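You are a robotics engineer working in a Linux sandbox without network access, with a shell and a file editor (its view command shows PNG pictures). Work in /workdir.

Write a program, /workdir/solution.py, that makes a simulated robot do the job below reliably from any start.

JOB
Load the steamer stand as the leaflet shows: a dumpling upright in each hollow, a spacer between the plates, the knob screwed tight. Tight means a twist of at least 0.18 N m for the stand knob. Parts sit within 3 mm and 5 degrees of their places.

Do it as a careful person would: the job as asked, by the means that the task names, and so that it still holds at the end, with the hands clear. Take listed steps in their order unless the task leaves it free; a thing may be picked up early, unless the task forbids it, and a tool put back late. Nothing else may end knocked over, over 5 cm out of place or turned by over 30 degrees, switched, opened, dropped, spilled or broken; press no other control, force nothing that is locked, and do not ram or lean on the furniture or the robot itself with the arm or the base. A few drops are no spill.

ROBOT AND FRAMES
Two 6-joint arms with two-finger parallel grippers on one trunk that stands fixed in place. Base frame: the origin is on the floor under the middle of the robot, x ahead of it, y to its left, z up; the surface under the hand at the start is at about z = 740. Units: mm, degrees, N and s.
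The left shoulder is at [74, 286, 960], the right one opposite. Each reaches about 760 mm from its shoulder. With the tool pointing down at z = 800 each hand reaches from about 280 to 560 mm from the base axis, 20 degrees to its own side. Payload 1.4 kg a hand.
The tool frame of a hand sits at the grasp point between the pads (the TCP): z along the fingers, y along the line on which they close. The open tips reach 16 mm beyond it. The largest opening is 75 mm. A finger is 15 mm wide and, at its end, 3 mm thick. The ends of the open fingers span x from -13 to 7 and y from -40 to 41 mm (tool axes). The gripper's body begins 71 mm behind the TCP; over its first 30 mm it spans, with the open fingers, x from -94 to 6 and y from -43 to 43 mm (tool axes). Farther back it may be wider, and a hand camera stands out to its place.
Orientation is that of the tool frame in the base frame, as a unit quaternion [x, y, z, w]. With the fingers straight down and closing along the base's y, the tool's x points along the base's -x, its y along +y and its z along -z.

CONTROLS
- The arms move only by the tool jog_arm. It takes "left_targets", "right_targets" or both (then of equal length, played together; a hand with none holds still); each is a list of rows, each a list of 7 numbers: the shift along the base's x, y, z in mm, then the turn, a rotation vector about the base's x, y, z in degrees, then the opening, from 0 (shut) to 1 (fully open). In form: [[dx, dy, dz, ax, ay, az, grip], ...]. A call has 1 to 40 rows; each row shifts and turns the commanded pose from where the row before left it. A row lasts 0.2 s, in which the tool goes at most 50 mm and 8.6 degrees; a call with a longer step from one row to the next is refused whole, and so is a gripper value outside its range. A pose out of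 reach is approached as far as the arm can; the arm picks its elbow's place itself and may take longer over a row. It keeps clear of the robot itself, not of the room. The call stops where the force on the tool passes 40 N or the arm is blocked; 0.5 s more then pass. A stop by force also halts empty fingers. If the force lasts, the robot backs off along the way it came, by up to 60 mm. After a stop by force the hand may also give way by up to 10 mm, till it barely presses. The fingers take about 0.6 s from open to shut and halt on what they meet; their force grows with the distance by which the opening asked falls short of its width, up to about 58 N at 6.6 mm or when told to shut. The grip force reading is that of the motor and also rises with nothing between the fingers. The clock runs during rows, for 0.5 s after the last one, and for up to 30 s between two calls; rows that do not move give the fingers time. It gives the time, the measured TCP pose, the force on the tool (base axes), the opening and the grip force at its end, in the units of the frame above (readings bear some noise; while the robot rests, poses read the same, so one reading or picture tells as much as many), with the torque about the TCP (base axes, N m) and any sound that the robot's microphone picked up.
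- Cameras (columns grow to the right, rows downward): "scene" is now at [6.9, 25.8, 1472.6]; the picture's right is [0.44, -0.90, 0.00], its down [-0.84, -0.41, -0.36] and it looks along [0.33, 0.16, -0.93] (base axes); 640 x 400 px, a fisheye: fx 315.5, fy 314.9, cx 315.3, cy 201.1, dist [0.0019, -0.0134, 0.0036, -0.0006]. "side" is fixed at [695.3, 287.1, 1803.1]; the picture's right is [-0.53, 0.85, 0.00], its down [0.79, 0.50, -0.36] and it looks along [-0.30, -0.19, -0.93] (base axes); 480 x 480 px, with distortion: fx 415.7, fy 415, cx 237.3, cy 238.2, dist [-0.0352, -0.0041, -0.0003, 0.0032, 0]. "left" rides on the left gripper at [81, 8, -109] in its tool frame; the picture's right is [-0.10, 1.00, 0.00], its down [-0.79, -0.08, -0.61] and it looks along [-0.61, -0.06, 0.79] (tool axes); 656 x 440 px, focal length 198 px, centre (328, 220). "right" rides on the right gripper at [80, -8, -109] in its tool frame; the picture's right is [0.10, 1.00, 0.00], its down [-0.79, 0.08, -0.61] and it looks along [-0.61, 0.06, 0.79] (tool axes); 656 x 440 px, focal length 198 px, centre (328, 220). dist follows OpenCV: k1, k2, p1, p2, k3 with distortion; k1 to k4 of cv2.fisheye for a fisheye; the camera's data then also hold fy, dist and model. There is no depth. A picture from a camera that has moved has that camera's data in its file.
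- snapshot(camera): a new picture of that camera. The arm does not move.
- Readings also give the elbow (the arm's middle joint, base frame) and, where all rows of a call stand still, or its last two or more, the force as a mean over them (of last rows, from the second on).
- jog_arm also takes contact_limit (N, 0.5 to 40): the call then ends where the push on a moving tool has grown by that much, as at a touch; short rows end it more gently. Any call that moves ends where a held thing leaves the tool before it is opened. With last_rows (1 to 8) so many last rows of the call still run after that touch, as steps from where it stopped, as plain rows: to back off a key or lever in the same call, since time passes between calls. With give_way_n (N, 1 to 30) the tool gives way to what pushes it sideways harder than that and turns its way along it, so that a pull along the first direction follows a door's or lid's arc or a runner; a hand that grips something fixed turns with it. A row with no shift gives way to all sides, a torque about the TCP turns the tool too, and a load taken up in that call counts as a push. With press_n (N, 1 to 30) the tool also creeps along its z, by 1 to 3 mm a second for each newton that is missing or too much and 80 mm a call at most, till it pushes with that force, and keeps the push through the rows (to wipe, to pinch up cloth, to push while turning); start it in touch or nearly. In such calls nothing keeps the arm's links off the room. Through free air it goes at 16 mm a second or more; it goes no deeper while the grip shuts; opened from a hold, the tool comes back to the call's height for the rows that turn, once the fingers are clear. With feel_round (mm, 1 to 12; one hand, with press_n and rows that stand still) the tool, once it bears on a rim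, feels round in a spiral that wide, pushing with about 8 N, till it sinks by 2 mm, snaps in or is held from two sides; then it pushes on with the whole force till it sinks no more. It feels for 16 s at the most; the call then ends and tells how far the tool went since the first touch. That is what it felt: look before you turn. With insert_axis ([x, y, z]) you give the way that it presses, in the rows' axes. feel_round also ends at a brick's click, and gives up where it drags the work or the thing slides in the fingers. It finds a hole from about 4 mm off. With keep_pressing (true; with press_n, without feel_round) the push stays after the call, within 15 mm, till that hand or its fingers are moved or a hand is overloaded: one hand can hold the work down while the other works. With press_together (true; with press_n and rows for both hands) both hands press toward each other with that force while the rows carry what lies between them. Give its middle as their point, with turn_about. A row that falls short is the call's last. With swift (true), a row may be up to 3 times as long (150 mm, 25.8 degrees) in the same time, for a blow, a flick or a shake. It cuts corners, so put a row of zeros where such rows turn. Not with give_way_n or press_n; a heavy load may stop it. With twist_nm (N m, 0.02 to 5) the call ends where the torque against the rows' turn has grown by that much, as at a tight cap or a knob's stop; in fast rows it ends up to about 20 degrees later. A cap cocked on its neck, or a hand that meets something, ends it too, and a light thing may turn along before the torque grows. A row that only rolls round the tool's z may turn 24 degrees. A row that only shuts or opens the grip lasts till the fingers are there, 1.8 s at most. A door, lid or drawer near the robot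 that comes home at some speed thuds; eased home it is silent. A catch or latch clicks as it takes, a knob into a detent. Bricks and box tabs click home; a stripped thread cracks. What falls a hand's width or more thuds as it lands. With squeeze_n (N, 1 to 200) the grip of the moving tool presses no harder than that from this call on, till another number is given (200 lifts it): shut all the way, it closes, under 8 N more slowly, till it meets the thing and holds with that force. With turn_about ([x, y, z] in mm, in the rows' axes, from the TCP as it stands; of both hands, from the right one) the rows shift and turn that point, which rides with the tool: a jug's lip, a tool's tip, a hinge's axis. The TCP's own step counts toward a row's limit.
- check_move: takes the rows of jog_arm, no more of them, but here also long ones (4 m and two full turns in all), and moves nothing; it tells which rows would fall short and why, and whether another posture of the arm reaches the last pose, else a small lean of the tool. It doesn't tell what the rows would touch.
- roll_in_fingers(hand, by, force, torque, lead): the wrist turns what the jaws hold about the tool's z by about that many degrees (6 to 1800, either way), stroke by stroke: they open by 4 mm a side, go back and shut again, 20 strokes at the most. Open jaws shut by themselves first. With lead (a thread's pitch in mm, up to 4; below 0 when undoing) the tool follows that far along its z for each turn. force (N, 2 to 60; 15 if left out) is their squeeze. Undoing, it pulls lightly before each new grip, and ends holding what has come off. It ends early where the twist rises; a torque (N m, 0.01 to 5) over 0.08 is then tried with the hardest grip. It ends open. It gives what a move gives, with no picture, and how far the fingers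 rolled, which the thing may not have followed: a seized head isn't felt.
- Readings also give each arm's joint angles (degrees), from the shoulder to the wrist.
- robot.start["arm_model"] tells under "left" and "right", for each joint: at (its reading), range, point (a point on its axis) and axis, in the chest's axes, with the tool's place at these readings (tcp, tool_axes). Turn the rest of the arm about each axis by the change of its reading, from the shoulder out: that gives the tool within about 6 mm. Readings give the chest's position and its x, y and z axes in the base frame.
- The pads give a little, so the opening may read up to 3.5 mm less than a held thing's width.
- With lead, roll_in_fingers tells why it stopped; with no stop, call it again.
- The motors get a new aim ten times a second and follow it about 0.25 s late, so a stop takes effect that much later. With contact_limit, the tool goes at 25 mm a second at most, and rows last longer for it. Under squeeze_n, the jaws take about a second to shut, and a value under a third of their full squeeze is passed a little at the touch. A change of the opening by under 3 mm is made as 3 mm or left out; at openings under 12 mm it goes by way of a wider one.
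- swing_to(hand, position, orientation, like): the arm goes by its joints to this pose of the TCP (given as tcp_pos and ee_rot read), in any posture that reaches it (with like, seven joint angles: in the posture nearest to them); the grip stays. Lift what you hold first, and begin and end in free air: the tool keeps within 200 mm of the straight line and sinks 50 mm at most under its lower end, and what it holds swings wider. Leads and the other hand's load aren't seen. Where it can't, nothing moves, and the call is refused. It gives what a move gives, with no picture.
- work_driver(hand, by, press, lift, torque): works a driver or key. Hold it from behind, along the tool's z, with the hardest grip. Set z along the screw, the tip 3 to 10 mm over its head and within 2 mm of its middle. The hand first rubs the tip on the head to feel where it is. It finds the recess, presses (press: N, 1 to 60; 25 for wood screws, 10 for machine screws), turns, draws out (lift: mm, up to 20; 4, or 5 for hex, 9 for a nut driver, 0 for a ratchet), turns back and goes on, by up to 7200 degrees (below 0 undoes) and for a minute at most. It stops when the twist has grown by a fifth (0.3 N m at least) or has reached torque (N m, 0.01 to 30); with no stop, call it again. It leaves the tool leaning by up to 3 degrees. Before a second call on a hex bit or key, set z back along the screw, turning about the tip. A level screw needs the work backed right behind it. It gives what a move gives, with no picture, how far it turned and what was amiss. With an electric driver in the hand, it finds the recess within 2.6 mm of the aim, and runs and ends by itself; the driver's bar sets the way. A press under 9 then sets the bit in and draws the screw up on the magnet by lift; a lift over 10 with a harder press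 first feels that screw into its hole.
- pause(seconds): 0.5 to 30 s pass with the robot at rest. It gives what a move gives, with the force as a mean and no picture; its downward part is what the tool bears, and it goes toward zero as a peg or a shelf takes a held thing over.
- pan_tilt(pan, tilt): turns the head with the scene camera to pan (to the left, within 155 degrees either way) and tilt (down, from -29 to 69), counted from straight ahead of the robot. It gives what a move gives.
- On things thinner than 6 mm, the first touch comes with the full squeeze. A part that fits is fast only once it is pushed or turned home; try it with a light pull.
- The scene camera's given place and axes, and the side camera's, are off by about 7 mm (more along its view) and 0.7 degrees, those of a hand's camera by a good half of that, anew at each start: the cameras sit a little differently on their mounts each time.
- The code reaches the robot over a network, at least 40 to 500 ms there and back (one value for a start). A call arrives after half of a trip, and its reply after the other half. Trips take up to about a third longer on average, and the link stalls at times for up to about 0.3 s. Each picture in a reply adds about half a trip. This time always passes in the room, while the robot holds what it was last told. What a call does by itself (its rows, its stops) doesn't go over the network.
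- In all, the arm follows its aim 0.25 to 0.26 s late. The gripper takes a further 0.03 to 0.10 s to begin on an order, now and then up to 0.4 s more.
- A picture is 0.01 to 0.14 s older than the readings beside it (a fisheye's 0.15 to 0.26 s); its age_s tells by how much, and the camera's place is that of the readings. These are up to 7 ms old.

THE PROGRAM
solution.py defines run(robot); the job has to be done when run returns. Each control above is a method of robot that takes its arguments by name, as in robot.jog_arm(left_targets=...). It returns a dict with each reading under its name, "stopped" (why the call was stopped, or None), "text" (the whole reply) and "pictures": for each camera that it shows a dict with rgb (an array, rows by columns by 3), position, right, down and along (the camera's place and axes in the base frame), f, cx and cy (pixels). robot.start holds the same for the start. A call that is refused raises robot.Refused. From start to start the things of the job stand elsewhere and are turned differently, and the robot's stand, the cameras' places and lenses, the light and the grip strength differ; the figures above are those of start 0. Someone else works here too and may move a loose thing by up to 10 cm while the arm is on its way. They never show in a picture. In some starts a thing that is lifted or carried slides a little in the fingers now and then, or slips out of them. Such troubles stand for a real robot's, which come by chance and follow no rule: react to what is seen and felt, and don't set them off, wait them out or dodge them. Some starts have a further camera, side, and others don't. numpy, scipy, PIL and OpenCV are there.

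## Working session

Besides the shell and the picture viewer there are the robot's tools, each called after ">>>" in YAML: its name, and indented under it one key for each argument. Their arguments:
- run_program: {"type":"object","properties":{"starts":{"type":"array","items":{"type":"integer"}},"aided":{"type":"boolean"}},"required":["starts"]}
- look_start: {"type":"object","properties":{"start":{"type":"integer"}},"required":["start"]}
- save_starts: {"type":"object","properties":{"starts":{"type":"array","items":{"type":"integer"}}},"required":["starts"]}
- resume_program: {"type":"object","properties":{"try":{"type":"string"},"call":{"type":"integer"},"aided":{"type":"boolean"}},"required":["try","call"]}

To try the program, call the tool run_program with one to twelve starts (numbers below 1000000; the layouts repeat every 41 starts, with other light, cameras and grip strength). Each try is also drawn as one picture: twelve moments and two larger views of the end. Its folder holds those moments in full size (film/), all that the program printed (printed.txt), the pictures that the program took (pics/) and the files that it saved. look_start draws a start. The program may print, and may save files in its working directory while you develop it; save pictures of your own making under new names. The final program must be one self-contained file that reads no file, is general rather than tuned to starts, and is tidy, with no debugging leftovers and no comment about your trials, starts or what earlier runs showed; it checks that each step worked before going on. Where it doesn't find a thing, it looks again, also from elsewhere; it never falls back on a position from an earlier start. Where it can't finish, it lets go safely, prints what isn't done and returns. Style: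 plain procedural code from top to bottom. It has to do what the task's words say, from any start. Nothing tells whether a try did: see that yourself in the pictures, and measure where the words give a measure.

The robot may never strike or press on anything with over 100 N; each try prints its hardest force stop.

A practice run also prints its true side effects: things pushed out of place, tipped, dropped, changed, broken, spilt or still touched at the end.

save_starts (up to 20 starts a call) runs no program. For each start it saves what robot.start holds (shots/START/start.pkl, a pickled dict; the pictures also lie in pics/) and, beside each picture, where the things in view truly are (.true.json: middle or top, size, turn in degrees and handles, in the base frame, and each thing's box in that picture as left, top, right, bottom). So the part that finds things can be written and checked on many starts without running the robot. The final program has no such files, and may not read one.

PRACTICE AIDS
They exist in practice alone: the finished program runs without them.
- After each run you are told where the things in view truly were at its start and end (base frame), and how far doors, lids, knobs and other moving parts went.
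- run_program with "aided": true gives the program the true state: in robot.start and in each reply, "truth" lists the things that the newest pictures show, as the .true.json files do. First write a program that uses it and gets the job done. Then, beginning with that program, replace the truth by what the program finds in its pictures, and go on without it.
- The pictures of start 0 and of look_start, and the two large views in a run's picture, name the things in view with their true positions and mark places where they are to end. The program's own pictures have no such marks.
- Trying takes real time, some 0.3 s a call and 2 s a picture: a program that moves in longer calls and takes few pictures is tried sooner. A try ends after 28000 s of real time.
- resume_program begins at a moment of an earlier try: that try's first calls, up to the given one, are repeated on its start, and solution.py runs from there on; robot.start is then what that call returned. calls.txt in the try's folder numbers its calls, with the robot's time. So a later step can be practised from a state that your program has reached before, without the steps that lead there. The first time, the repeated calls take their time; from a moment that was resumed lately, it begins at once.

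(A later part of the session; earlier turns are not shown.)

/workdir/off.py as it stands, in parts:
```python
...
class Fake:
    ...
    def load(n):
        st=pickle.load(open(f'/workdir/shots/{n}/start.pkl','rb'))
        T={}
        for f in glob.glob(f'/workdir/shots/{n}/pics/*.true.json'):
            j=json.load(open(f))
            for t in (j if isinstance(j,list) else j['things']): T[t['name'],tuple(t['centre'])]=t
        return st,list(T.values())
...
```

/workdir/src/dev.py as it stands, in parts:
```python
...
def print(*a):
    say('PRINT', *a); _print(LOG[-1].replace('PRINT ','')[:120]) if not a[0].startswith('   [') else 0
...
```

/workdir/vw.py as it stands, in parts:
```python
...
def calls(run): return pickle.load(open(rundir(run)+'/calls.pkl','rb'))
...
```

>>> run_program:
  starts: [6,3,7,8,24]
  aided: true

```text
start 6: the program ran to its end; ended at 1736 s after 1227 calls; force stops 0; side effects: steam dumpling broken; steam dumpling broken; steam dumpling broken; steam dumpling broken; steam dumpling broken; steam dumpling broken; picture: runs/027_start6/film.png
truly, at the start (base frame, mm): steamer stand middle [483.0, 22.0, 824.0], turned 177.0 degrees; steamer plate middle [364.0, 232.0, 754.0], turned -111.0 degrees; rice dumpling middle [312.0, -134.0, 764.0], turned -95.0 degrees; rice dumpling middle [306.0, -202.0, 764.0], turned -58.0 degrees; rice dumpling middle [301.0, -270.0, 764.0], turned -21.0 degrees; rice dumpling middle [296.0, -338.0, 764.0], turned 16.0 degrees; brass spacer middle [611.0, -66.0, 752.0], turned 125.0 degrees; steamer plate middle [346.0, 465.0, 754.0], turned -70.0 degrees; rice dumpling middle [380.0, -140.0, 764.0], turned -58.0 degrees; rice dumpling middle [374.0, -207.0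, 764.0], turned -21.0 degrees; rice dumpling middle [369.0, -275.0, 764.0], turned 16.0 degrees; rice dumpling middle [364.0, -343.0, 764.0], turned 53.0 degrees; brass spacer middle [588.0, -145.0, 752.0], turned -53.0 degrees; steamer plate middle [518.0, 365.0, 754.0], turned -50.0 degrees; rice dumpling middle [447.0, -145.0, 764.0], turned -21.0 degrees; rice dumpling middle [442.0, -213.0, 764.0], turned 16.0 degrees
truly, at the end (base frame, mm): steamer stand middle [483.0, 22.0, 824.0], turned 177.0 degrees; steamer plate middle [364.0, 232.0, 754.0], turned -111.0 degrees; rice dumpling middle [311.0, -133.0, 764.0], turned -95.0 degrees; rice dumpling middle [307.0, -202.0, 764.0], turned -52.0 degrees; rice dumpling middle [302.0, -268.0, 764.0], turned -26.0 degrees; rice dumpling middle [295.0, -332.0, 764.0], turned 11.0 degrees; brass spacer middle [611.0, -66.0, 752.0], turned 125.0 degrees; steamer plate middle [346.0, 465.0, 754.0], turned -70.0 degrees; rice dumpling middle [379.0, -137.0, 764.0], turned -49.0 degrees; rice dumpling middle [375.0, -213.0, 764.0], turned -22.0 degrees; rice dumpling middle [369.0, -275.0, 764.0], turned 16.0 degrees; rice dumpling middle [363.0, -344.0, 764.0], turned 40.0 degrees; brass spacer middle [588.0, -145.0, 752.0], turned -53.0 degrees; steamer plate middle [518.0, 365.0, 754.0], turned -50.0 degrees; rice dumpling middle [448.0, -145.0, 764.0], turned -17.0 degrees; rice dumpling middle [443.0, -214.0, 764.0], turned 10.0 degrees
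real 647 cpu 41

start 3: the program ran to its end; ended at 1833 s after 1256 calls; force stops 0; side effects: steam dumpling broken; steam dumpling broken; steam dumpling broken; steam dumpling broken; steam dumpling broken; steam dumpling broken; picture: runs/027_start3/film.png
truly, at the start (base frame, mm): steamer stand middle [573.0, 194.0, 824.0], turned 125.0 degrees; steamer plate middle [396.0, 395.0, 754.0], turned -82.0 degrees; rice dumpling middle [378.0, 15.0, 764.0], turned -93.0 degrees; rice dumpling middle [374.0, -53.0, 764.0], turned -56.0 degrees; rice dumpling middle [370.0, -121.0, 764.0], turned -19.0 degrees; rice dumpling middle [366.0, -189.0, 764.0], turned 18.0 degrees; brass spacer middle [663.0, 62.0, 752.0], turned -121.0 degrees; steamer plate middle [412.0, 651.0, 754.0], turned -64.0 degrees; rice dumpling middle [445.0, 11.0, 764.0], turned -56.0 degrees; rice dumpling middle [442.0, -57.0, 764.0], turned -19.0 degrees; rice dumpling middle [438.0, -125.0, 764.0], turned 18.0 degrees; rice dumpling middle [434.0, -192.0, 764.0], turned 55.0 degrees; brass spacer middle [587.0, 32.0, 752.0], turned -102.0 degrees; steamer plate middle [580.0, 448.0, 754.0], turned -52.0 degrees; rice dumpling middle [513.0, 7.0, 764.0], turned -19.0 degrees; rice dumpling middle [509.0, -61.0, 764.0], turned 18.0 degrees
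truly, at the end (base frame, mm): steamer stand middle [573.0, 194.0, 824.0], turned 125.0 degrees; steamer plate middle [396.0, 395.0, 754.0], turned -82.0 degrees; rice dumpling middle [379.0, 15.0, 764.0], turned -96.0 degrees; rice dumpling middle [375.0, -46.0, 764.0], turned -69.0 degrees; rice dumpling middle [371.0, -119.0, 764.0], turned -14.0 degrees; rice dumpling middle [365.0, -188.0, 764.0], turned 16.0 degrees; brass spacer middle [663.0, 62.0, 752.0], turned -121.0 degrees; steamer plate middle [412.0, 651.0, 754.0], turned -64.0 degrees; rice dumpling middle [448.0, 10.0, 764.0], turned -54.0 degrees; rice dumpling middle [444.0, -59.0, 764.0], turned -16.0 degrees; rice dumpling middle [436.0, -121.0, 764.0], turned 20.0 degrees; rice dumpling middle [434.0, -191.0, 764.0], turned 50.0 degrees; brass spacer middle [587.0, 32.0, 752.0], turned -102.0 degrees; steamer plate middle [580.0, 448.0, 754.0], turned -52.0 degrees; rice dumpling middle [518.0, 6.0, 764.0], turned -17.0 degrees; rice dumpling middle [509.0, -61.0, 764.0], turned 18.0 degrees
real 700 cpu 39

start 7: the program ran to its end; ended at 1668 s after 1288 calls; force stops 0; side effects: steam dumpling broken; steam dumpling broken; steam dumpling broken; steam dumpling broken; steam dumpling broken; steam dumpling broken; picture: runs/027_start7/film.png
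truly, at the start (base frame, mm): steamer stand middle [486.0, 96.0, 824.0], turned -76.0 degrees; steamer plate middle [383.0, 283.0, 754.0], turned -83.0 degrees; rice dumpling middle [305.0, -74.0, 764.0], turned -93.0 degrees; rice dumpling middle [301.0, -142.0, 764.0], turned -56.0 degrees; rice dumpling middle [298.0, -210.0, 764.0], turned -19.0 degrees; rice dumpling middle [294.0, -278.0, 764.0], turned 18.0 degrees; brass spacer middle [608.0, 63.0, 752.0], turned -111.0 degrees; steamer plate middle [393.0, 538.0, 754.0], turned -87.0 degrees; rice dumpling middle [373.0, -78.0, 764.0], turned -56.0 degrees; rice dumpling middle [369.0, -146.0, 764.0], turned -19.0 degrees; rice dumpling middle [366.0, -214.0, 764.0], turned 18.0 degrees; rice dumpling middle [362.0, -282.0, 764.0], turned 55.0 degrees; brass spacer middle [618.0, -61.0, 752.0], turned -89.0 degrees; steamer plate middle [518.0, 415.0, 754.0], turned -50.0 degrees; rice dumpling middle [441.0, -82.0, 764.0], turned -19.0 degrees; rice dumpling middle [437.0, -149.0, 764.0], turned 18.0 degrees
truly, at the end (base frame, mm): steamer stand middle [486.0, 96.0, 824.0], turned -76.0 degrees; steamer plate middle [383.0, 283.0, 754.0], turned -83.0 degrees; rice dumpling middle [305.0, -72.0, 764.0], turned -104.0 degrees; rice dumpling middle [301.0, -141.0, 764.0], turned -53.0 degrees; rice dumpling middle [299.0, -208.0, 764.0], turned -16.0 degrees; rice dumpling middle [291.0, -278.0, 764.0], turned 13.0 degrees; brass spacer middle [608.0, 63.0, 752.0], turned -111.0 degrees; steamer plate middle [393.0, 538.0, 754.0], turned -87.0 degrees; rice dumpling middle [375.0, -75.0, 764.0], turned -67.0 degrees; rice dumpling middle [370.0, -150.0, 764.0], turned -19.0 degrees; rice dumpling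 middle [366.0, -212.0, 764.0], turned 20.0 degrees; rice dumpling middle [361.0, -280.0, 764.0], turned 44.0 degrees; brass spacer middle [618.0, -61.0, 752.0], turned -89.0 degrees; steamer plate middle [518.0, 415.0, 754.0], turned -50.0 degrees; rice dumpling middle [440.0, -79.0, 764.0], turned -15.0 degrees; rice dumpling middle [438.0, -148.0, 764.0], turned 11.0 degrees
real 632 cpu 45

start 8: the program ran to its end; ended at 1648 s after 1287 calls; force stops 0; side effects: steam dumpling broken; steam dumpling broken; steam dumpling broken; steam dumpling broken; steam dumpling broken; steam dumpling broken; picture: runs/027_start8/film.png
truly, at the start (base frame, mm): steamer stand middle [468.0, 92.0, 824.0], turned 7.0 degrees; steamer plate middle [271.0, 275.0, 754.0], turned -91.0 degrees; rice dumpling middle [274.0, -70.0, 764.0], turned -89.0 degrees; rice dumpling middle [275.0, -138.0, 764.0], turned -52.0 degrees; rice dumpling middle [276.0, -206.0, 764.0], turned -15.0 degrees; rice dumpling middle [278.0, -274.0, 764.0], turned 22.0 degrees; brass spacer middle [584.0, -35.0, 752.0], turned -11.0 degrees; steamer plate middle [331.0, 512.0, 754.0], turned -73.0 degrees; rice dumpling middle [342.0, -69.0, 764.0], turned -52.0 degrees; rice dumpling middle [343.0, -137.0, 764.0], turned -15.0 degrees; rice dumpling middle [344.0, -205.0, 764.0], turned 22.0 degrees; rice dumpling middle [346.0, -273.0, 764.0], turned 59.0 degrees; brass spacer middle [615.0, -98.0, 752.0], turned -116.0 degrees; steamer plate middle [463.0, 346.0, 754.0], turned -27.0 degrees; rice dumpling middle [410.0, -67.0, 764.0], turned -15.0 degrees; rice dumpling middle [411.0, -135.0, 764.0], turned 22.0 degrees
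truly, at the end (base frame, mm): steamer stand middle [468.0, 92.0, 824.0], turned 7.0 degrees; steamer plate middle [271.0, 275.0, 754.0], turned -91.0 degrees; rice dumpling middle [274.0, -69.0, 764.0], turned -94.0 degrees; rice dumpling middle [276.0, -138.0, 764.0], turned -55.0 degrees; rice dumpling middle [278.0, -202.0, 764.0], turned -16.0 degrees; rice dumpling middle [279.0, -275.0, 764.0], turned 12.0 degrees; brass spacer middle [584.0, -35.0, 752.0], turned -11.0 degrees; steamer plate middle [331.0, 512.0, 754.0], turned -73.0 degrees; rice dumpling middle [341.0, -68.0, 764.0], turned -41.0 degrees; rice dumpling middle [347.0, -134.0, 764.0], turned -16.0 degrees; rice dumpling middle [346.0, -203.0, 764.0], turned 30.0 degrees; rice dumpling middle [340.0, -271.0, 764.0], turned 54.0 degrees; brass spacer middle [615.0, -98.0, 752.0], turned -116.0 degrees; steamer plate middle [463.0, 346.0, 754.0], turned -27.0 degrees; rice dumpling middle [410.0, -68.0, 764.0], turned -28.0 degrees; rice dumpling middle [411.0, -134.0, 764.0], turned 19.0 degrees
real 636 cpu 43

start 24: the program ran to its end; ended at 1605 s after 1242 calls; force stops 0; side effects: steam dumpling broken; steam dumpling broken; steam dumpling broken; steam dumpling broken; steam dumpling broken; steam dumpling broken; picture: runs/027_start24/film.png
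truly, at the start (base frame, mm): steamer stand middle [591.0, 83.0, 824.0], turned -111.0 degrees; steamer plate middle [446.0, 265.0, 754.0], turned -90.0 degrees; rice dumpling middle [417.0, -84.0, 764.0], turned -96.0 degrees; rice dumpling middle [410.0, -151.0, 764.0], turned -59.0 degrees; rice dumpling middle [402.0, -219.0, 764.0], turned -22.0 degrees; rice dumpling middle [395.0, -287.0, 764.0], turned 15.0 degrees; brass spacer middle [729.0, 14.0, 752.0], turned 85.0 degrees; steamer plate middle [477.0, 488.0, 754.0], turned -85.0 degrees; rice dumpling middle [485.0, -91.0, 764.0], turned -59.0 degrees; rice dumpling middle [477.0, -159.0, 764.0], turned -22.0 degrees; rice dumpling middle [470.0, -227.0, 764.0], turned 15.0 degrees; rice dumpling middle [463.0, -294.0, 764.0], turned 52.0 degrees; brass spacer middle [700.0, -127.0, 752.0], turned -88.0 degrees; steamer plate middle [651.0, 380.0, 754.0], turned -41.0 degrees; rice dumpling middle [552.0, -99.0, 764.0], turned -22.0 degrees; rice dumpling middle [545.0, -166.0, 764.0], turned 15.0 degrees
truly, at the end (base frame, mm): steamer stand middle [591.0, 83.0, 824.0], turned -111.0 degrees; steamer plate middle [446.0, 265.0, 754.0], turned -90.0 degrees; rice dumpling middle [417.0, -83.0, 764.0], turned -96.0 degrees; rice dumpling middle [410.0, -152.0, 764.0], turned -52.0 degrees; rice dumpling middle [403.0, -213.0, 764.0], turned -15.0 degrees; rice dumpling middle [415.0, -262.0, 764.0], turned 9.0 degrees; brass spacer middle [729.0, 14.0, 752.0], turned 85.0 degrees; steamer plate middle [477.0, 488.0, 754.0], turned -85.0 degrees; rice dumpling middle [486.0, -90.0, 764.0], turned -70.0 degrees; rice dumpling middle [478.0, -164.0, 764.0], turned -21.0 degrees; rice dumpling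 middle [471.0, -224.0, 764.0], turned 10.0 degrees; rice dumpling middle [463.0, -293.0, 764.0], turned 54.0 degrees; brass spacer middle [700.0, -127.0, 752.0], turned -88.0 degrees; steamer plate middle [651.0, 380.0, 754.0], turned -41.0 degrees; rice dumpling middle [553.0, -98.0, 764.0], turned -16.0 degrees; rice dumpling middle [545.0, -168.0, 764.0], turned 22.0 degrees
real 600 cpu 36
```

```bash
cd /workdir && for s in 6 3; do grep -h "G sq" runs/027_start$s/log.txt | cut -c1-300; done; grep -h "S q3\|STRETCH\| T " runs/027_start{6,24}/log.txt | cut -c1-190; cat runs/027_start6/printed.txt | tail -5
```

```text
[186 331s] G sq2 ask32 r 45 32.0/2.2!(32.7/1.9) 31.7/2.7! 32.3/2.2!(33.3/13.2) 32.3/1.7! 31.7/2.3! 30.7/3.3! 31.4/3.8! 31.0/3.2! 31.7/2.9! 31.7/0.0! 30.7/0.8 31.0/0.5 32.0/0.1 31.0/0.2 31.0/0.0 31.0/0.0
[290 471s] G sq4 ask32 r 0 32.0/2.9! 31.0/4.4! 32.0/2.7! 31.0/3.8! 31.0/4.0! 32.0/3.1! 31.7/3.3! 31.0/4.1! 31.0/4.3! 31.0/4.0! 31.0/3.7! 32.0/0.1! 31.4/1.0 31.4/0.6 31.4/0.0 31.4/0.1
[396 608s] G sq3 ask32 r 0 32.3/2.6! 31.4/3.5! 31.4/3.5! 32.0/3.0! 31.0/3.8! 31.7/2.9! 30.7/4.3! 30.7/3.7! 31.4/2.6! 32.3/2.2! 31.0/3.0! 31.7/2.8! 30.7/3.8! 30.7/3.0! 30.4/4.5! 31.0/3.1!
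[464 706s] G sq3 ask31.3 r 45 32.0/3.0 31.4/4.2! 31.4/0.7! 29.7/1.5 30.7/0.7 31.0/1.0 31.0/0.9 29.7/1.1 31.0/1.0
[569 855s] G sq2 ask32 r 0 32.3/0.1!(31.0/5.9) 31.7/0.4 31.7/0.7 30.7/0.8 32.0/0.1 31.0/0.5 32.0/0.7 32.0/0.2 31.0/0.4 31.4/0.6 31.4/0.7 31.4/0.0 32.3/0.1 31.4/0.4 31.4/0.1 32.3/0.2
[672 991s] G sq4 ask32 r 0 32.3/3.8 32.3/3.6 31.7/3.9! 31.4/4.4! 31.7/3.6! 31.4/4.8! 31.7/4.0! 31.4/4.9! 31.7/4.2! 32.0/3.2! 31.4/4.7! 32.3/3.2 31.7/4.0! 32.0/3.7! 31.4/4.6! 32.3/3.4
[720 1058s] G sq3 ask32 r 45 31.4/4.1! 31.4/3.9! 32.3/2.7 31.4/3.8! 32.3/3.0 31.7/3.9!
[823 1198s] G sq3 ask31.3 r 0 31.7/3.0 31.0/4.4! 31.0/3.8! 31.0/3.4! 31.0/3.5! 31.0/4.5! 31.0/4.0! 31.7/2.9 31.4/3.4 30.4/3.8! 31.4/3.2! 31.4/3.0! 31.4/3.2! 32.0/2.7! 31.0/3.2! 30.7/3.6!
[926 1338s] G sq2 ask32 r 0 30.7/3.4! 32.0/0.0! 31.0/0.1 31.4/0.9 31.4/0.1 32.3/0.0 31.4/0.5 31.4/0.1 31.4/0.5 32.3/0.1 32.3/0.1 31.7/0.8 30.7/0.9 31.0/0.4 32.0/0.0 31.0/1.2
[1031 1479s] G sq4 ask32 r 45 31.0/3.7! 31.0/3.5! 31.7/0.2! 31.7/0.8 31.7/0.2 31.0/0.1 32.0/0.1 32.0/0.1 31.0/1.0 31.0/0.3 32.0/0.2 32.0/0.1 31.4/0.6 32.3/0.0 31.4/0.1 32.3/0.0
[1137 1617s] G sq3 ask32 r 0 31.4/3.8! 31.4/3.9! 31.4/3.7! 31.4/3.5! 32.0/3.2! 31.0/4.6! 31.0/4.4! 31.0/3.9! 31.0/3.9! 31.0/3.8! 31.7/3.1! 31.0/4.1! 32.3/1.9! 32.3/2.0! 31.7/0.6! 30.7/0.7
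[1227 1736s] G sq3 ask31.3 r 0 31.0/4.4! 31.0/3.6! 31.0/3.9! 31.0/3.5! 30.7/3.8! 30.7/4.0! 31.4/2.8! 31.4/3.0! 31.0/2.7! 31.7/2.8! 31.4/2.8! 32.0/2.3! 30.7/3.3!
[186 328s] G sq4 ask32 r 45 31.4/4.0! 31.7/4.1! 31.2/4.4! 31.4/3.7! 31.1/4.7! 31.4/3.8! 31.7/3.5! 31.2/4.4! 32.2/2.7! 31.4/4.5! 31.1/5.0! 32.2/3.0! 31.4/4.8! 31.6/3.3! 31.7/3.4! 32.0/3.5!
[289 469s] G sq3 ask32 r 0 32.5/0.3! 31.6/0.8! 31.0/1.3 31.1/0.8 31.3/1.0 31.4/0.7 31.7/0.9! 31.0/1.3 31.2/1.1 32.3/0.4 31.4/0.6 31.6/0.8 31.0/0.8 32.0/0.5! 31.2/1.1 31.4/0.4
[393 610s] G sq3 ask31.3 r 0 32.0/2.9 31.8/3.2 31.6/3.7 31.4/3.0! 31.2/0.1! 32.2/0.0 32.2/0.0 31.2/0.0 31.2/0.0 31.2/0.0 31.2/0.1 32.2/0.0 32.2/0.0 31.2/0.1 32.3/0.1 31.3/0.1
[496 752s] G sq2 ask32 r 45 31.1/4.2! 31.7/0.8!(32.4/0.8) 31.0/1.8 31.1/1.2 32.2/0.6 32.3/0.0 32.4/0.2 31.6/1.0 30.8/1.2 31.0/1.1 31.2/1.2 31.3/0.3 31.4/0.2 32.4/0.0 31.4/0.5 32.5/0.0
[600 892s] G sq4 ask32 r 0 32.3/1.9 32.0/2.3! 31.9/2.3! 32.0/0.0!(30.7/41.7) 32.0/0.0 31.1/0.5 32.2/0.1 31.3/0.5 32.3/0.1 32.3/0.0 31.3/0.4 32.4/0.1 31.4/0.7 31.7/0.0 31.8/0.2 31.0/0.9
[708 1043s] G sq3 ask32 l 0 31.0/3.6! 30.8/3.4! 30.7/3.6! 30.7/3.4! 30.6/3.6! 30.5/3.2! 30.5/3.9! 31.3/3.1! 31.1/3.1! 31.0/2.9! 30.8/3.2! 31.6/2.4! 31.4/3.2! 31.2/3.2! 31.8/2.4! 30.7/3.8!
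[816 1199s] G sq3 ask31.3 r 45 30.5/5.3! 31.7/4.1 31.8/3.7 31.3/4.4! 31.6/3.9 33.2/2.2 32.2/3.5 32.0/3.5 31.4/3.9! 31.6/4.2 33.2/2.4 32.0/3.1 31.9/3.0 31.3/3.9! 31.6/4.4 31.7/3.8
[921 1339s] G sq2 ask32 r 0 31.6/3.5! 34.1/1.1 31.1/4.0! 31.9/3.2! 32.6/2.5! 34.0/1.2 32.8/2.6 31.6/2.8! 31.3/3.1! 31.9/2.3! 30.8/4.0! 32.5/2.2!(30.7/2.9) 32.0/1.8! 31.4/2.9! 31.1/3.1! 31.0/2.9!
[1025 1482s] G sq4 ask32 r 0 30.8/3.0! 30.8/4.1! 32.5/0.7! 31.0/1.1 31.1/0.6 32.2/0.5 31.3/0.8 32.3/0.5 32.9/0.0 31.1/0.1 31.2/0.2 32.4/0.3 31.4/0.9 31.6/0.4 30.8/1.1 31.9/0.2
[1131 1634s] G sq3 ask32 l 45 30.7/3.4! 31.4/3.2! 31.2/3.3! 31.0/3.3! 31.7/2.3! 31.9/0.8! 32.0/0.1 31.2/1.2 32.3/0.8 31.4/1.1 31.6/0.6 30.8/1.0 31.0/0.4 32.2/0.5! 31.2/0.5 31.3/0.8
[1145 1669s] G sq3 ask31.3 r 0 
[1256 1833s] G sq2 ask32 l 24 32.5/2.3 31.7/1.3 33.2/2.3 34.6/1.4 33.2/2.5 32.2/3.1! 31.4/4.9! 31.6/4.2! 33.7/2.0 33.4/2.4 34.7/1.7 30.7/5.2! 33.4/2.1 34.7/1.6 33.4/2.5 31.1/4.4!
[43 113s] found stand [480.64  19.5  740.  ] 0.0 T [ 2.4  2.5 73. ] tilt 0
[43 113s] found plate [360.96 227.7  740.  ] 0.0 T [3.  4.3 0. ] tilt 0
[43 113s] found plate [341.78 459.1  740.  ] 0.0 T [4.2 5.9 0. ] tilt 0
[43 113s] found plate [513.83 360.73 740.  ] 0.0 T [4.2 4.3 0. ] tilt 0
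[43 113s] found spacer [ 588.86 -146.84  740.  ] 0.0 T [-0.9  1.8  0. ] tilt 0
[43 113s] found spacer [612.25 -67.6  740.  ] 0.0 T [-1.3  1.6  0. ] tilt 0
[43 113s] found knob [ 652.44 -240.9   740.  ] 0.0 T none
[43 113s] found dumpling [ 307.09 -205.82  744.  ] 0.0 T [-1.1  3.8  0. ] tilt 0
[43 113s] found dumpling [ 312.16 -138.04  744.  ] 0.0 T [-0.2  4.   0. ] tilt 0
[43 113s] found dumpling [ 302.36 -273.84  744.  ] 0.0 T [-1.4  3.8  0. ] tilt 0
[43 113s] found dumpling [ 380.31 -143.01  744.  ] 0.0 T [-0.3  3.   0. ] tilt 0
[43 113s] found dumpling [ 374.93 -210.65  744.  ] 0.0 T [-0.9  3.7  0. ] tilt 0
[43 113s] found dumpling [ 369.82 -278.92  744.  ] 0.0 T [-0.8  3.9  0. ] tilt 0
[43 113s] found dumpling [ 297.65 -342.05  744.  ] 0.0 T [-1.6  4.1  0. ] tilt 0
[43 113s] found dumpling [ 364.9 -346.8  744. ] 0.0 T [-0.9  3.8  0. ] tilt 0
[43 113s] found dumpling [ 433.45 -351.71  744.  ] 0.0 T [-69.4   8.7   0. ] tilt 0
[43 113s] found dumpling [ 448.34 -147.9   744.  ] 0.0 T [-1.3  2.9  0. ] tilt 0
[43 113s] found dumpling [ 443.34 -215.57  744.  ] 0.0 T [-1.3  2.6  0. ] tilt 0
[43 113s] found dumpling [ 438.51 -283.79  744.  ] 0.0 T [-69.5   8.8   0. ] tilt 0
[45 117s] STRETCH left -30.0 errors [-0.47  0.27  0.7   3.73 -0.15  0.15] foot [16.14 -5.33 -1.75]
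[47 124s] S q3 59.4 aim 59.2 doubt 0.3 [-0.3   0.82  1.03] [ 0.09 -0.13  0.24] dq [-0.02 -0.27  0.37 -0.23  0.24  0.06]
[49 127s] S q3 50.3 aim 49.4 doubt 0.3 [0.13 0.28 1.08] [ 0.06 -0.    0.01] dq [-0.01 -0.03 -0.19  0.23  0.03 -0.05]
[51 130s] S q3 42.1 aim 40.9 doubt 0.3 [0.52 0.06 0.65] [ 0.15 -0.11 -0.05] dq [ 0.02  0.1  -0.27  0.07  0.06 -0.14]
[53 133s] S q3 60.1 aim 60.6 doubt 0.3 [-0.36  1.24  0.12] [ 0.12 -0.02  0.17] dq [-0.07 -0.13  0.23 -0.12  0.16 -0.03]
[55 136s] S q3 59.7 aim 59.2 doubt 0.3 [-0.06 -0.66 -0.32] [ 0.04 -0.02 -0.07] dq [ 0.07 -0.    0.09 -0.1   0.02 -0.04]
[57 138s] S q3 60.0 aim 60.6 doubt 0.3 [-0.52 -0.42  0.19] [-0.01 -0.02 -0.  ] dq [ 0.04 -0.18  0.32 -0.15  0.02  0.03]
[59 140s] S q3 60.0 aim 59.3 doubt 0.3 [ 0.19  0.62 -0.1 ] [ 0.05 -0.13  0.13] dq [-0.03 -0.02  0.16 -0.26  0.12  0.02]
[61 142s] S q3 59.7 aim 59.2 doubt 0.3 [-0.19 -0.53 -0.49] [ 0.04 -0.06 -0.01] dq [ 0.06 -0.05  0.25 -0.25  0.07  0.01]
[65 154s] STRETCH right 50.0 errors [-0.57  0.33 -0.1  -2.55 -3.   -0.3 ] foot [-10.8   -6.13  -2.14]
[67 163s] S q3 61.2 aim 61.2 doubt 0.6 [-2.1  -1.25  0.42] [-0.06 -0.06 -0.11] dq [-0.1  -0.66  1.24 -0.63  0.05 -0.04]
[69 166s] S q3 50.4 aim 48.6 doubt 0.5 [-1.83 -0.24  0.01] [-0.08 -0.13 -0.  ] dq [-0.01 -0.79  1.66 -0.99  0.04 -0.06]
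[71 169s] S q3 41.9 aim 40.5 doubt 0.5 [-1.76 -0.41  0.31] [ 0.06  0.04 -0.14] dq [-0.03 -0.87  1.63 -0.72  0.05  0.11]
[73 171s] S q3 35.4 aim 35.0 doubt 0.5 [-0.46 -0.68  0.41] [-0.07 -0.1  -0.14] dq [-0.03 -0.7   1.39 -0.78  0.14  0.02]
[75 175s] S q3 60.1 aim 61.2 doubt 0.5 [-2.06 -0.45 -0.1 ] [-0.14  0.07 -0.  ] dq [-0.01 -0.55  1.04 -0.42  0.07 -0.12]
[77 177s] S q3 60.6 aim 61.2 doubt 0.5 [-2.6  -0.39 -0.31] [-0.09  0.03  0.07] dq [-0.03 -0.7   1.42 -0.69 -0.03 -0.13]
[79 179s] S q3 60.4 aim 59.1 doubt 0.5 [-2.69 -0.89  0.47] [ 0.05 -0.09 -0.02] dq [-0.1  -0.87  1.66 -0.88 -0.1  -0.01]
[81 183s] S q3 37.1 aim 35.0 doubt 0.6 [-0.54 -0.69  0.6 ] [0.09 0.05 0.  ] dq [-0.09 -0.32  0.47 -0.1  -0.13  0.02]
[87 200s] spot dumpling True (array([ 304.4 , -341.74,  744.  ]), array([6.75, 0.31, 0.  ]), 0) 1.00 0.59 0.37 doubt 2.00 T [-8.4  3.7  0. ] tilt 0
[190 340s] spot dumpling True (array([ 301.01, -273.23,  744.  ]), array([-1.35,  0.61,  0.  ]), 0) 1.00 1.00 0.49 doubt 0.14 T [-0.   3.2  0. ] tilt 0
[294 476s] spot dumpling True (array([ 305.95, -205.77,  744.  ]), array([-1.14,  0.05,  0.  ]), 0) 1.00 1.00 0.49 doubt 0.11 T [0.  3.8 0. ] tilt 0
[400 616s] spot dumpling True (array([ 310.95, -138.55,  744.  ]), array([-1.21, -0.51,  0.  ]), 0) 1.00 0.82 0.37 doubt 0.77 T [1.  4.5 0. ] tilt 0
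[461 700s] T the right arm stopped short: stopped in row 2 (right hand): the held thing left the tool; the commanded pose is now the measured one
[468 717s] spot dumpling True (array([ 364.25, -344.76,  744.  ]), array([-0.65,  2.03,  0.  ]), 0) 1.00 1.00 0.52 doubt 0.23 T [-0.3  1.8  0. ] tilt 0
[573 862s] spot dumpling True (array([ 368.67, -277.74,  744.  ]), array([-1.15,  1.18,  0.  ]), 0) 1.00 1.00 0.53 doubt 0.11 T [0.3 2.7 0. ] tilt 0
[676 998s] spot dumpling True (array([ 381.86, -214.81,  744.  ]), array([ 6.93, -4.16,  0.  ]), 0) 0.74 0.83 0.41 doubt 1.01 T [-7.9  7.8  0. ] tilt 0
[717 1053s] T the right arm stopped short: stopped in row 2 (right hand): the held thing left the tool; the commanded pose is now the measured one
[724 1066s] spot dumpling True (array([ 379.09, -143.51,  744.  ]), array([-1.22, -0.5 ,  0.  ]), 0) 1.00 1.00 0.51 doubt 0.18 T [0.9 3.5 0. ] tilt 0
[827 1204s] spot dumpling True (array([ 431.36, -350.83,  744.  ]), array([-2.08,  0.88,  0.  ]), 0) 1.00 1.00 0.49 doubt 0.15 T [-68.4   6.8   0. ] tilt 0
[930 1345s] spot dumpling True (array([ 433.38, -280.96,  744.  ]), array([-5.13,  2.83,  0.  ]), 0) 1.00 0.79 0.37 doubt 1.00 T [-64.4   6.    0. ] tilt 0
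[1035 1486s] spot dumpling True (array([ 441.12, -215.49,  744.  ]), array([-2.22,  0.09,  0.  ]), 0) 1.00 1.00 0.50 doubt 0.11 T [0.9 2.5 0. ] tilt 0
[1141 1621s] spot dumpling True (array([ 446.06, -147.65,  744.  ]), array([-2.27,  0.26,  0.  ]), 0) 1.00 1.00 0.53 doubt 0.11 T [0.9 2.6 0. ] tilt 0
[1224 1732s] T the right arm stopped short: stopped in row 2 (right hand): the held thing left the tool; the commanded pose is now the measured one
[43 109s] found stand [584.61  81.38 740.  ] 0.0 T [ 6.4  1.6 73. ] tilt 0
[43 109s] found plate [439.77 261.05 740.  ] 0.0 T [6.2 4.  0. ] tilt 0
[43 109s] found plate [468.65 482.39 740.  ] 0.0 T [8.4 5.6 0. ] tilt 0
[43 109s] found plate [643.96 376.46 740.  ] 0.0 T [7.  3.5 0. ] tilt 0
[43 109s] found spacer [ 698.28 -128.44  740.  ] 0.0 T [1.7 1.4 0. ] tilt 0
[43 109s] found spacer [726.55  12.47 740.  ] 0.0 T [2.4 1.5 0. ] tilt 0
[43 109s] found knob [ 771.74 -149.93  740.  ] 0.0 T none
[43 109s] found dumpling [ 400.04 -221.68  744.  ] 0.0 T [2.  2.7 0. ] tilt 0
[43 109s] found dumpling [414.26 -86.77 744.  ] 0.0 T [2.7 2.8 0. ] tilt 0
[43 109s] found dumpling [ 407.32 -154.26  744.  ] 0.0 T [2.7 3.3 0. ] tilt 0
[43 109s] found dumpling [481.76 -93.5  744.  ] 0.0 T [3.2 2.5 0. ] tilt 0
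[43 109s] found dumpling [ 467.88 -228.62  744.  ] 0.0 T [2.1 1.6 0. ] tilt 0
[43 109s] found dumpling [ 475.15 -161.2   744.  ] 0.0 T [1.8 2.2 0. ] tilt 0
[43 109s] found dumpling [ 460.69 -296.71  744.  ] 0.0 T [2.3 2.7 0. ] tilt 0
[43 109s] found dumpling [ 393.38 -289.8   744.  ] 0.0 T [1.6 2.8 0. ] tilt 0
[43 109s] found dumpling [ 535.87 -235.7   744.  ] 0.0 T [-65.9   8.7   0. ] tilt 0
[43 109s] found dumpling [ 543.12 -168.25  744.  ] 0.0 T [1.9 2.3 0. ] tilt 0
[43 109s] found dumpling [ 550.06 -100.78  744.  ] 0.0 T [1.9 1.8 0. ] tilt 0
[43 109s] found dumpling [ 530.02 -304.04  744.  ] 0.0 T [-67.  10.   0.] tilt 0
[45 112s] STRETCH left 30.0 errors [-0.02  0.44  0.93  5.64  2.17  1.29] foot [ 21.57 -10.84  -3.79]
[47 117s] S q3 60.5 aim 59.0 doubt 2.4 [ 2.79 -0.98  0.75] [ 0.02 -0.5   0.52] dq [ 0.22  0.41 -0.62 -0.29  0.6   0.43]
[49 119s] S q3 50.3 aim 48.8 doubt 2.4 [ 2.72 -2.22 -1.02] [ 0.78 -0.54  1.06] dq [ 0.62  0.55 -0.46 -0.65  1.81  0.38]
[51 121s] S q3 42.6 aim 41.1 doubt 1.4 [-1.29 -1.97  0.84] [-0.36 -0.24 -0.35] dq [ 0.04 -0.96  1.88 -1.13 -0.47  0.11]
[53 123s] S q3 35.2 aim 35.0 doubt inf [ 0.  0. -0.] [ 0.  0. -0.] dq [ 0.    0.    0.    0.02 -0.   -0.  ]
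[55 126s] S q3 60.1 aim 61.0 doubt 1.9 [1.76 0.42 0.06] [-0.15 -0.42  0.14] dq [-0.05  0.24 -0.19 -0.46 -0.03  0.19]
[57 127s] S q3 60.8 aim 60.0 doubt 2.5 [ 2.33 -0.54  0.44] [-0.03 -0.38  0.28] dq [ 0.11  0.38 -0.59 -0.17  0.29  0.26]
[59 129s] S q3 60.1 aim 58.8 doubt 2.5 [2.07 0.38 1.08] [-0.36 -0.14 -0.2 ] dq [-0.16  0.43 -1.01  0.47 -0.51  0.08]
[61 132s] S q3 36.5 aim 35.1 doubt 2.0 [-3.09 -0.71  0.83] [-0.16 -0.55  0.09] dq [ 0.03 -2.85  5.91 -3.6  -0.01  0.22]
[65 140s] STRETCH right 50.0 errors [ 0.44 -0.04  0.26 -3.    0.88 -1.69] foot [-14.41  -1.91   0.97]
[67 149s] S q3 59.3 aim 58.8 doubt 0.7 [-1.05  0.38  0.38] [0.1  0.14 0.24] dq [-0.03 -0.25  0.31  0.08 -0.28 -0.08]
[69 151s] S q3 51.1 aim 49.3 doubt 0.5 [-0.96  0.13 -0.16] [-0.01  0.05 -0.15] dq [ 0.04 -0.29  0.58 -0.24  0.16  0.11]
[71 153s] S q3 42.0 aim 40.5 doubt 0.5 [-0.23  0.26 -0.15] [-0.01 -0.   -0.04] dq [ 0.03 -0.11  0.26 -0.15  0.06  0.03]
[73 155s] S q3 36.4 aim 35.5 doubt 0.5 [0.46 0.47 0.05] [-0.03  0.04 -0.11] dq [ 0.07  0.46 -0.96  0.54  0.17  0.09]
[75 158s] S q3 60.1 aim 60.8 doubt 0.6 [-0.84  0.64 -0.69] [-0.12  0.16  0.06] dq [ 0.08 -0.09  0.22  0.03  0.09 -0.09]
[77 160s] S q3 59.7 aim 58.8 doubt 0.7 [-0.77  0.1  -0.55] [-0.07  0.14 -0.09] dq [ 0.04 -0.09  0.2   0.03  0.15  0.02]
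[79 162s] S q3 60.1 aim 60.8 doubt 0.7 [-0.67 -0.85 -0.39] [-0.09  0.2  -0.15] dq [-0.04 -0.03  0.02  0.22  0.15 -0.01]
[81 165s] S q3 37.6 aim 35.5 doubt 0.5 [ 0.32 -1.01  0.  ] [-0.05  0.13 -0.21] dq [-0.05  0.52 -1.14  0.74  0.16  0.05]
[87 183s] spot dumpling True (array([ 418.19, -261.78,  744.  ]), array([24.82, 28.02,  0.  ]), 0) 0.56 1.00 0.33 doubt 0.29 T [-4.2 -1.2  0. ] tilt 0
[190 309s] spot dumpling True (array([ 397.41, -215.64,  744.  ]), array([-2.64,  6.04,  0.  ]), 0) 0.95 1.00 0.47 doubt 0.15 T [3.6 1.6 0. ] tilt 0
[296 438s] spot dumpling True (array([ 405.81, -154.47,  744.  ]), array([-1.51, -0.22,  0.  ]), 0) 1.00 1.00 0.47 doubt 0.10 T [4.2 3.5 0. ] tilt 0
[399 568s] spot dumpling True (array([ 461.14, -294.74,  744.  ]), array([0.45, 1.97, 0.  ]), 0) 0.67 0.67 0.40 doubt 0.35 T [1.9 0.7 0. ] tilt 0
[503 694s] spot dumpling True (array([412.95, -86.96, 744.  ]), array([-1.31, -0.19,  0.  ]), 0) 1.00 1.00 0.49 doubt 0.12 T [4. 3. 0.] tilt 0
[606 816s] spot dumpling True (array([ 466.17, -228.88,  744.  ]), array([-1.71, -0.27,  0.  ]), 0) 1.00 1.00 0.52 doubt 0.11 T [3.8 2.9 0. ] tilt 0
[709 945s] spot dumpling True (array([ 481.14, -166.08,  744.  ]), array([ 5.99, -4.88,  0.  ]), 0) 0.68 0.90 0.42 doubt 1.73 T [-4.1  7.1  0. ] tilt 0
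[769 1019s] T the right arm stopped short: stopped in row 2 (right hand): the held thing left the tool; the commanded pose is now the measured one
[776 1031s] spot dumpling True (array([480.95, -92.43, 744.  ]), array([-0.81,  1.07,  0.  ]), 0) 1.00 1.00 0.49 doubt 0.16 T [4.  1.4 0. ] tilt 0
[880 1153s] spot dumpling True (array([ 527.83, -302.19,  744.  ]), array([-2.19,  1.85,  0.  ]), 0) 1.00 1.00 0.49 doubt 0.17 T [-64.8   9.2   0. ] tilt 0
[929 1213s] T the right arm stopped short: stopped in row 1 (right hand): the held thing left the tool; the commanded pose is now the measured one
[936 1226s] spot dumpling True (array([ 532.29, -236.11,  744.  ]), array([-3.58, -0.41,  0.  ]), 0) 1.00 0.84 0.42 doubt 0.62 T [-61.3  12.1   0. ] tilt 0
[1039 1354s] spot dumpling True (array([ 541.62, -168.25,  744.  ]), array([-1.5,  0. ,  0. ]), 0) 1.00 0.50 0.47 doubt 0.17 T [3.4 2.3 0. ] tilt 0
[1143 1483s] spot dumpling True (array([ 547.36, -101.34,  744.  ]), array([-2.7 , -0.57,  0.  ]), 0) 1.00 0.80 0.45 doubt 0.11 T [4.6 2.3 0. ] tilt 0
real 647 cpu 41
```

```bash
cd /workdir && grep -h "G sq" runs/026_start*/log.txt | sed 's/^\[[0-9]* [0-9]*s\] G //' | sort | cut -c1-210
```

```text
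sq1 split0 l 0 33.8/1.1 35.0/0.7 t2.7 34.2/1.6 34.4/0.9 31.6/2.4 33.8/0.8 33.8/0.7 34.1/0.7 34.3/0.6 34.4/1.0 31.7/2.0 31.0/3.0 34.1/1.1 34.2/1.5
sq1 split0 l 24 34.3/1.5 31.0/3.7 t3.1 35.3/0.9 34.3/1.0 31.0/3.8 34.0/1.3 34.3/0.7 34.3/0.8 31.7/2.2 30.7/3.1 34.0/0.8 30.4/3.2 33.7/1.1 34.0/1.3
sq1 split0 l 24 35.2/1.1 35.2/0.7 t2.5 34.5/1.5 33.1/2.6 35.2/0.5 31.7/3.4 33.1/2.5 34.5/1.3 32.0/2.4 34.3/1.2 31.7/2.5 30.6/3.8 31.1/3.2 30.1/3.9
sq1 split0 l 35 30.4/4.7 32.0/2.7 t2.4 34.0/1.1 34.3/0.5 34.3/0.9 30.0/4.4 30.4/3.9 32.0/2.2 30.4/3.8 34.3/0.6 28.7/1.3(32.3/0.9) 30.0/4.0 34.3/1.7 31.7/2.7
sq1 split0 l 35 33.1/2.6 35.2/0.4 t2.6 34.5/0.8 34.7/0.8 33.8/1.0 34.0/1.2 31.5/2.5 33.8/0.7 30.6/3.6 33.8/0.7 31.3/2.7 31.7/2.0 30.6/3.7 33.8/1.1
sq1 split0 l 35 35.8/1.1 33.1/2.6 t2.4 35.4/1.2 33.8/1.8 34.1/1.3 33.4/1.7 33.8/2.3 33.3/2.2 35.5/1.0 33.9/2.0 35.1/1.2 35.4/1.6 35.4/1.1 35.6/1.2
sq1 split0 l 45 30.6/3.4 33.8/1.1 t2.7 31.1/1.3 30.5/3.1 32.0/2.1 34.2/1.0 34.3/1.0 31.8/2.4 31.4/3.1 30.4/3.9 31.9/2.1 34.1/1.1 34.2/1.2 30.7/3.3
sq1 split0 l 45 31.9/2.7 34.2/1.1 t2.6 35.4/0.8 34.5/1.0 34.6/1.1 33.9/1.3 34.1/1.5 34.3/1.1 34.5/0.8 31.1/3.5 27.6/2.9
sq1.5 split0 l 24 33.0/2.1 34.2/1.3 t2.6 34.5/1.4 31.9/2.7 30.7/3.8 27.4/6.1
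sq1.5 split0 l 24 33.1/2.6 34.5/1.6 t2.6 34.6/1.5 34.8/1.1 34.1/1.1 34.5/0.4 29.9/5.3 31.5/2.1 32.0/2.3 30.7/2.9 31.3/2.9 30.9/3.1 29.5/5.3 31.1/2.8
sq1.5 split0 l 24 34.0/1.3 34.3/1.6 t2.6 34.3/0.9 32.0/2.6 34.3/0.9 30.0/4.6 31.7/2.8 31.4/2.6 29.0/5.9 30.0/4.2 31.4/2.6 33.7/1.0 29.7/4.8 24.1/7.0(28.7/10.1)
sq1.5 split0 l 24 34.3/1.8 34.5/1.4 t2.6 34.5/1.4 30.4/5.1 32.0/2.4 34.0/1.4 31.7/2.6 30.4/5.1 30.1/4.9 31.7/2.9 31.5/3.0 32.0/2.3 29.4/5.8 32.0/2.3
sq1.5 split0 l 35 29.6/5.3 29.8/5.3 t3.2 29.8/4.6 29.9/4.4 30.7/3.7 30.5/3.8 31.2/3.2 31.8/2.8 34.0/1.3 24.5/1.8
sq1.5 split0 l 35 35.4/1.2 34.8/1.5 t2.7 28.1/1.5
sq1.5 split0 r 24 30.7/5.3 35.0/1.5 t2.4 30.7/4.7 34.6/0.8 34.3/1.4 34.3/1.4 34.6/1.3 33.0/2.2 34.3/1.9 32.0/3.1 34.3/1.5 34.3/1.1 32.0/2.9 34.3/0.9
sq1.5 split0 r 24 34.7/1.1 33.1/2.0 t2.3 34.5/1.4 35.0/1.4 35.2/1.0 33.6/2.2 34.7/1.1 33.1/1.8 34.3/1.4 31.1/4.5 34.3/1.5 34.5/1.0 30.1/5.5 31.7/2.7
sq2 split0 l 0 33.0/2.4 31.1/4.0 t2.6 30.9/3.3 31.7/3.1 29.5/5.7 31.2/3.3 31.9/2.3 30.7/4.1 30.4/3.2 32.9/1.3 31.5/2.7 31.1/2.9 30.8/2.8 31.3/2.7
sq2 split0 l 0 34.6/1.4 30.7/5.4 t2.9 33.3/1.6 34.6/1.1 30.7/5.2 30.7/4.8 31.0/5.9 31.7/3.9 33.3/2.4 31.4/4.7 28.1/6.0(27.4/12.4)
sq2 split0 l 24 30.4/5.2 30.5/5.0 t3.2 31.3/3.3 29.2/3.3 30.1/5.9 31.9/2.8 31.8/3.3 34.3/1.2 32.0/2.7 31.8/3.6 34.3/1.7 32.2/2.7 30.1/5.3 30.5/4.7
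sq2 split0 l 24 30.6/4.7 30.3/5.2 t2.6 32.0/3.1 31.9/2.7 30.8/4.3 30.3/5.0 31.9/2.4 31.5/3.1 31.1/2.8 32.6/1.9 30.4/4.0 32.0/2.3 30.7/3.2 30.6/3.8
sq2 split0 l 24 33.4/2.4 34.9/1.7 t2.8 28.8/6.3(28.0/1.0) 29.6/4.7 29.4/4.4 31.1/2.3 30.8/3.5 30.7/3.4 30.5/2.8 31.1/3.1 31.0/3.4 31.4/2.0 31.1/3.1 30.8/2.6
sq2 split0 l 24 34.6/1.2 32.3/3.3 t2.4 30.7/4.8 30.7/5.6 33.3/2.4 30.7/4.4 33.3/2.3 34.6/1.3 34.0/1.3 27.7/6.0
sq2 split0 l 35 30.4/5.8 28.1/5.5(26.9/0.7) t3.1
sq2 split0 l 45 31.7/3.0
sq2 split1 l 0 29.6/4.5 31.5/3.4 t0.0 32.0/2.7 30.8/3.9 29.6/4.9 31.5/2.7 32.9/1.3 30.6/4.0 29.5/5.5 30.9/2.8 29.6/5.5 29.6/5.1 29.5/5.5 31.1/2.9
sq2 split1 l 0 30.5/5.5 31.4/3.3 t0.0 32.0/2.6 30.8/3.6 30.7/3.9 29.8/5.5 30.6/3.8 31.3/2.6 31.9/1.9 30.8/3.3 30.7/3.6 29.8/5.2 30.7/3.6 29.9/4.2
sq2 split1 l 0 32.0/3.0 33.3/1.6 t0.0 31.4/3.8 31.4/3.3 31.4/4.1 31.0/4.1 29.7/4.8 29.7/5.7 29.4/5.1 32.0/2.1 30.7/3.1 30.4/3.7 31.4/3.4 31.0/3.8
sq2 split1 l 24 31.3/3.4 31.1/3.7 t0.0 31.7/2.4 30.6/3.9 30.5/3.6 31.1/2.6 32.8/1.5 30.6/3.7 31.2/2.5 32.8/1.1 30.6/3.2 30.5/3.6 33.0/1.5 31.6/2.7
sq2 split1 l 24 31.5/4.1 31.5/3.7 t0.0 31.5/3.7 31.5/3.7 31.5/4.2 31.5/3.6 31.5/3.8 31.5/4.1 31.5/4.4 31.5/4.1 32.1/2.9 31.2/4.5 31.9/3.1 30.9/3.9
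sq2 split1 l 35 31.7/3.1 31.7/3.0 t0.0 23.1/6.5
sq2 split1 r 0 30.6/3.5 30.6/3.0 t0.0 31.1/2.9 30.6/3.1 30.6/4.0 31.1/3.2 30.6/2.5 30.6/3.5 31.1/3.3 30.8/3.2 30.6/3.4 31.1/2.8 32.7/1.5 30.4/3.3
sq2 split1 r 24 29.9/4.5 27.1/6.7 t0.0
sq3 split0 l 0 31.7/3.8 31.8/4.0 t2.5 31.3/3.9 32.3/3.4 31.4/4.2 31.7/3.7 33.4/2.5 31.7/3.5 30.4/6.4 31.0/5.1 32.0/3.6 31.4/4.8 31.7/3.5 31.8/3.8
sq3 split0 l 24 31.0/3.8 31.3/4.1 t2.7 32.2/2.8 31.9/3.3 31.8/3.5 31.8/3.4 31.1/4.0 31.9/3.2 31.7/2.3 31.0/4.4 31.7/2.8 31.4/3.7 32.2/2.5 31.0/3.4
sq3 split0 l 24 31.4/5.0 31.4/4.4 t2.6 31.4/4.0 31.4/4.3 31.4/3.7 31.4/3.9 31.0/3.9 31.0/3.5 31.7/2.5 30.7/4.1 30.7/4.5 31.4/3.0 31.0/3.3 0.0/24.3!(25.4/0.0)
sq3 split0 l 24 31.9/3.6 31.2/5.0 t2.4 31.5/3.9 31.5/4.1 32.2/3.8 31.5/3.6 31.5/3.7 32.2/3.2 31.5/4.1 33.1/2.6 31.5/4.1 31.5/3.8 31.6/4.0 31.5/3.7
sq3 split0 l 35 30.7/4.3 30.7/4.7 t2.6 31.4/3.2 31.7/2.3 30.7/3.9 30.4/3.5 30.4/3.9 31.0/3.0 30.7/3.0 30.7/3.6 30.4/3.8 31.0/2.8 31.7/2.6 31.4/2.4
sq3 split0 l 35 32.0/2.7 31.1/4.3 t2.5 31.1/4.7 31.1/4.2 30.8/4.1 30.8/4.4 31.5/3.4 31.5/4.1 29.7/6.7 30.6/4.8 30.6/4.6 31.5/3.5 32.0/2.1 29.7/5.3
sq3 split0 l 45 0.0/28.7
sq3 split0 r 24 31.2/4.0 31.3/3.9 t2.5 32.0/3.8 31.9/3.3 31.6/3.6 30.8/4.5 30.9/3.7 31.7/3.0 30.9/4.2 31.7/3.2 31.5/3.1 32.1/2.5 30.9/4.0 31.6/2.7
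sq3 split1 l 0 31.1/4.3 31.1/3.8 t0.0 32.0/2.7 31.1/3.5 31.5/2.7 30.6/4.4 31.3/3.2 29.7/4.7 30.6/3.4 31.1/2.6 30.8/4.1 30.6/3.6 31.3/3.1 31.1/3.5
sq3 split1 l 24 30.5/4.0 30.5/3.3 t0.0 29.2/6.3 31.0/3.3 31.0/3.4 31.4/2.2 30.0/4.4 31.0/3.9 30.8/3.6 30.7/3.4 31.3/2.8 29.2/5.4 31.1/3.7 31.7/2.4
sq3 split1 l 24 31.2/4.0 31.3/4.4 t0.0 31.3/4.2 31.2/3.9 31.2/3.7 31.2/3.8 31.2/4.0 31.2/3.7 31.1/3.9 31.9/3.6 31.6/3.0 30.6/4.2 31.3/3.2 31.1/3.2
sq3 split1 l 24 31.6/2.5 30.6/3.8 t0.0 31.4/2.7 28.7/6.0 30.6/3.9 31.4/2.6 29.9/4.3 31.7/2.8 30.7/3.7 31.4/2.3 29.8/4.5 28.9/6.2 30.8/3.2 31.4/3.2
sq3 split1 l 24 32.0/2.9 29.0/6.0 t0.0 32.0/1.3 30.7/3.5 30.4/4.2 32.0/1.9 31.7/2.4 28.7/6.7 30.7/3.6 30.4/3.5 30.0/4.5 30.7/3.1 30.4/4.3 32.0/2.1
sq3 split1 l 35 31.9/3.6 31.6/4.1 t0.0 30.9/5.0 31.1/4.5 31.2/4.2 31.5/3.9 31.5/3.9 31.5/4.2 31.5/3.7 31.5/3.6 32.2/3.2 31.3/3.8 31.5/3.4 32.1/3.1
sq3 split1 l 45 30.7/3.8 30.7/3.8 t0.0 30.4/4.0 31.4/2.8 31.0/3.4 31.7/2.5 30.4/3.6 31.0/3.1 31.0/3.8 30.7/3.6 30.4/3.4 31.4/3.6 31.0/2.7 30.7/3.9
sq3 split1 l 45 32.0/2.8 31.7/3.3 t0.0 30.6/3.6 31.3/3.5 29.7/5.4 0.0/36.5
```

```bash
cd /workdir && ls runs/026_start3 | head -20; python3 - <<'E'
import pickle,numpy as np
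C=pickle.load(open('/workdir/runs/026_start3/calls.pkl','rb'))
seen=0
for i,(n,kw,r) in enumerate(C):
    if n=='jog_arm' and kw.get('squeeze_n')==3 and seen<3:
        seen+=1
        for j in range(i-2,i+12):
            n,kw,r=C[j]
            if n!='jog_arm': print(j,n); continue
            k=[x for x in kw if 'targets' in x][0]; R=np.array(kw[k]); h=k.split('_')[0]
            print(j,len(R),'move %.1f'%abs(R[:,:6]).sum(),'grip %.1f'%(R[0,6]*75),kw.get('squeeze_n'),r['time'],r[h+'_width'],r[h+'_finger_force'],r['stopped'])
        print()
E
```

```text
calls.pkl
calls.txt
film
film.png
log.txt
pics
printed.txt
solution.py
views.pkl
364 5 move 68.7 grip 50.0 None 579.9 49.9 0.1 None
365 7 move 69.4 grip 50.0 None 582.0 49.9 0.1 None
366 2 move 19.9 grip 0.0 3 583.0 37.9 0.1 None
367 1 move 0.0 grip 0.0 None 584.0 31.6 2.5 None
368 1 move 0.0 grip 0.0 None 584.8 31.6 2.7 None
369 pause
370 1 move 0.0 grip 0.0 None 587.0 31.6 2.5 None
371 2 move 1.1 grip 50.0 None 588.3 49.6 0.0 None
372 3 move 24.4 grip 50.0 None 589.6 49.6 0.1 None
373 2 move 20.2 grip 0.0 None 590.7 36.6 0.1 None
374 1 move 0.0 grip 0.0 None 591.6 31.0 5.2 None
375 1 move 0.0 grip 0.0 None 592.5 30.6 3.8 None
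376 pause
377 1 move 0.0 grip 0.0 None 594.6 30.6 3.8 None

910 8 move 51.6 grip 50.0 None 1299.7 49.6 0.0 None
911 15 move 75.1 grip 50.0 None 1303.4 49.6 0.1 None
912 2 move 23.1 grip 0.0 3 1304.7 36.6 0.0 None
913 1 move 0.0 grip 0.0 None 1305.5 30.7 4.8 None
914 1 move 0.0 grip 0.0 None 1306.4 30.5 3.0 None
915 pause
916 1 move 0.0 grip 0.0 None 1308.5 30.5 4.0 None
917 2 move 7.7 grip 50.0 None 1309.6 49.4 0.1 None
918 3 move 41.8 grip 50.0 None 1310.9 49.4 0.1 None
919 2 move 25.5 grip 0.0 None 1312.3 34.4 3.9 None
920 1 move 0.0 grip 0.0 None 1313.2 30.4 3.3 None
921 1 move 0.0 grip 0.0 None 1314.1 30.5 4.3 None
922 pause
923 1 move 0.0 grip 0.0 None 1316.2 30.5 3.3 None
```

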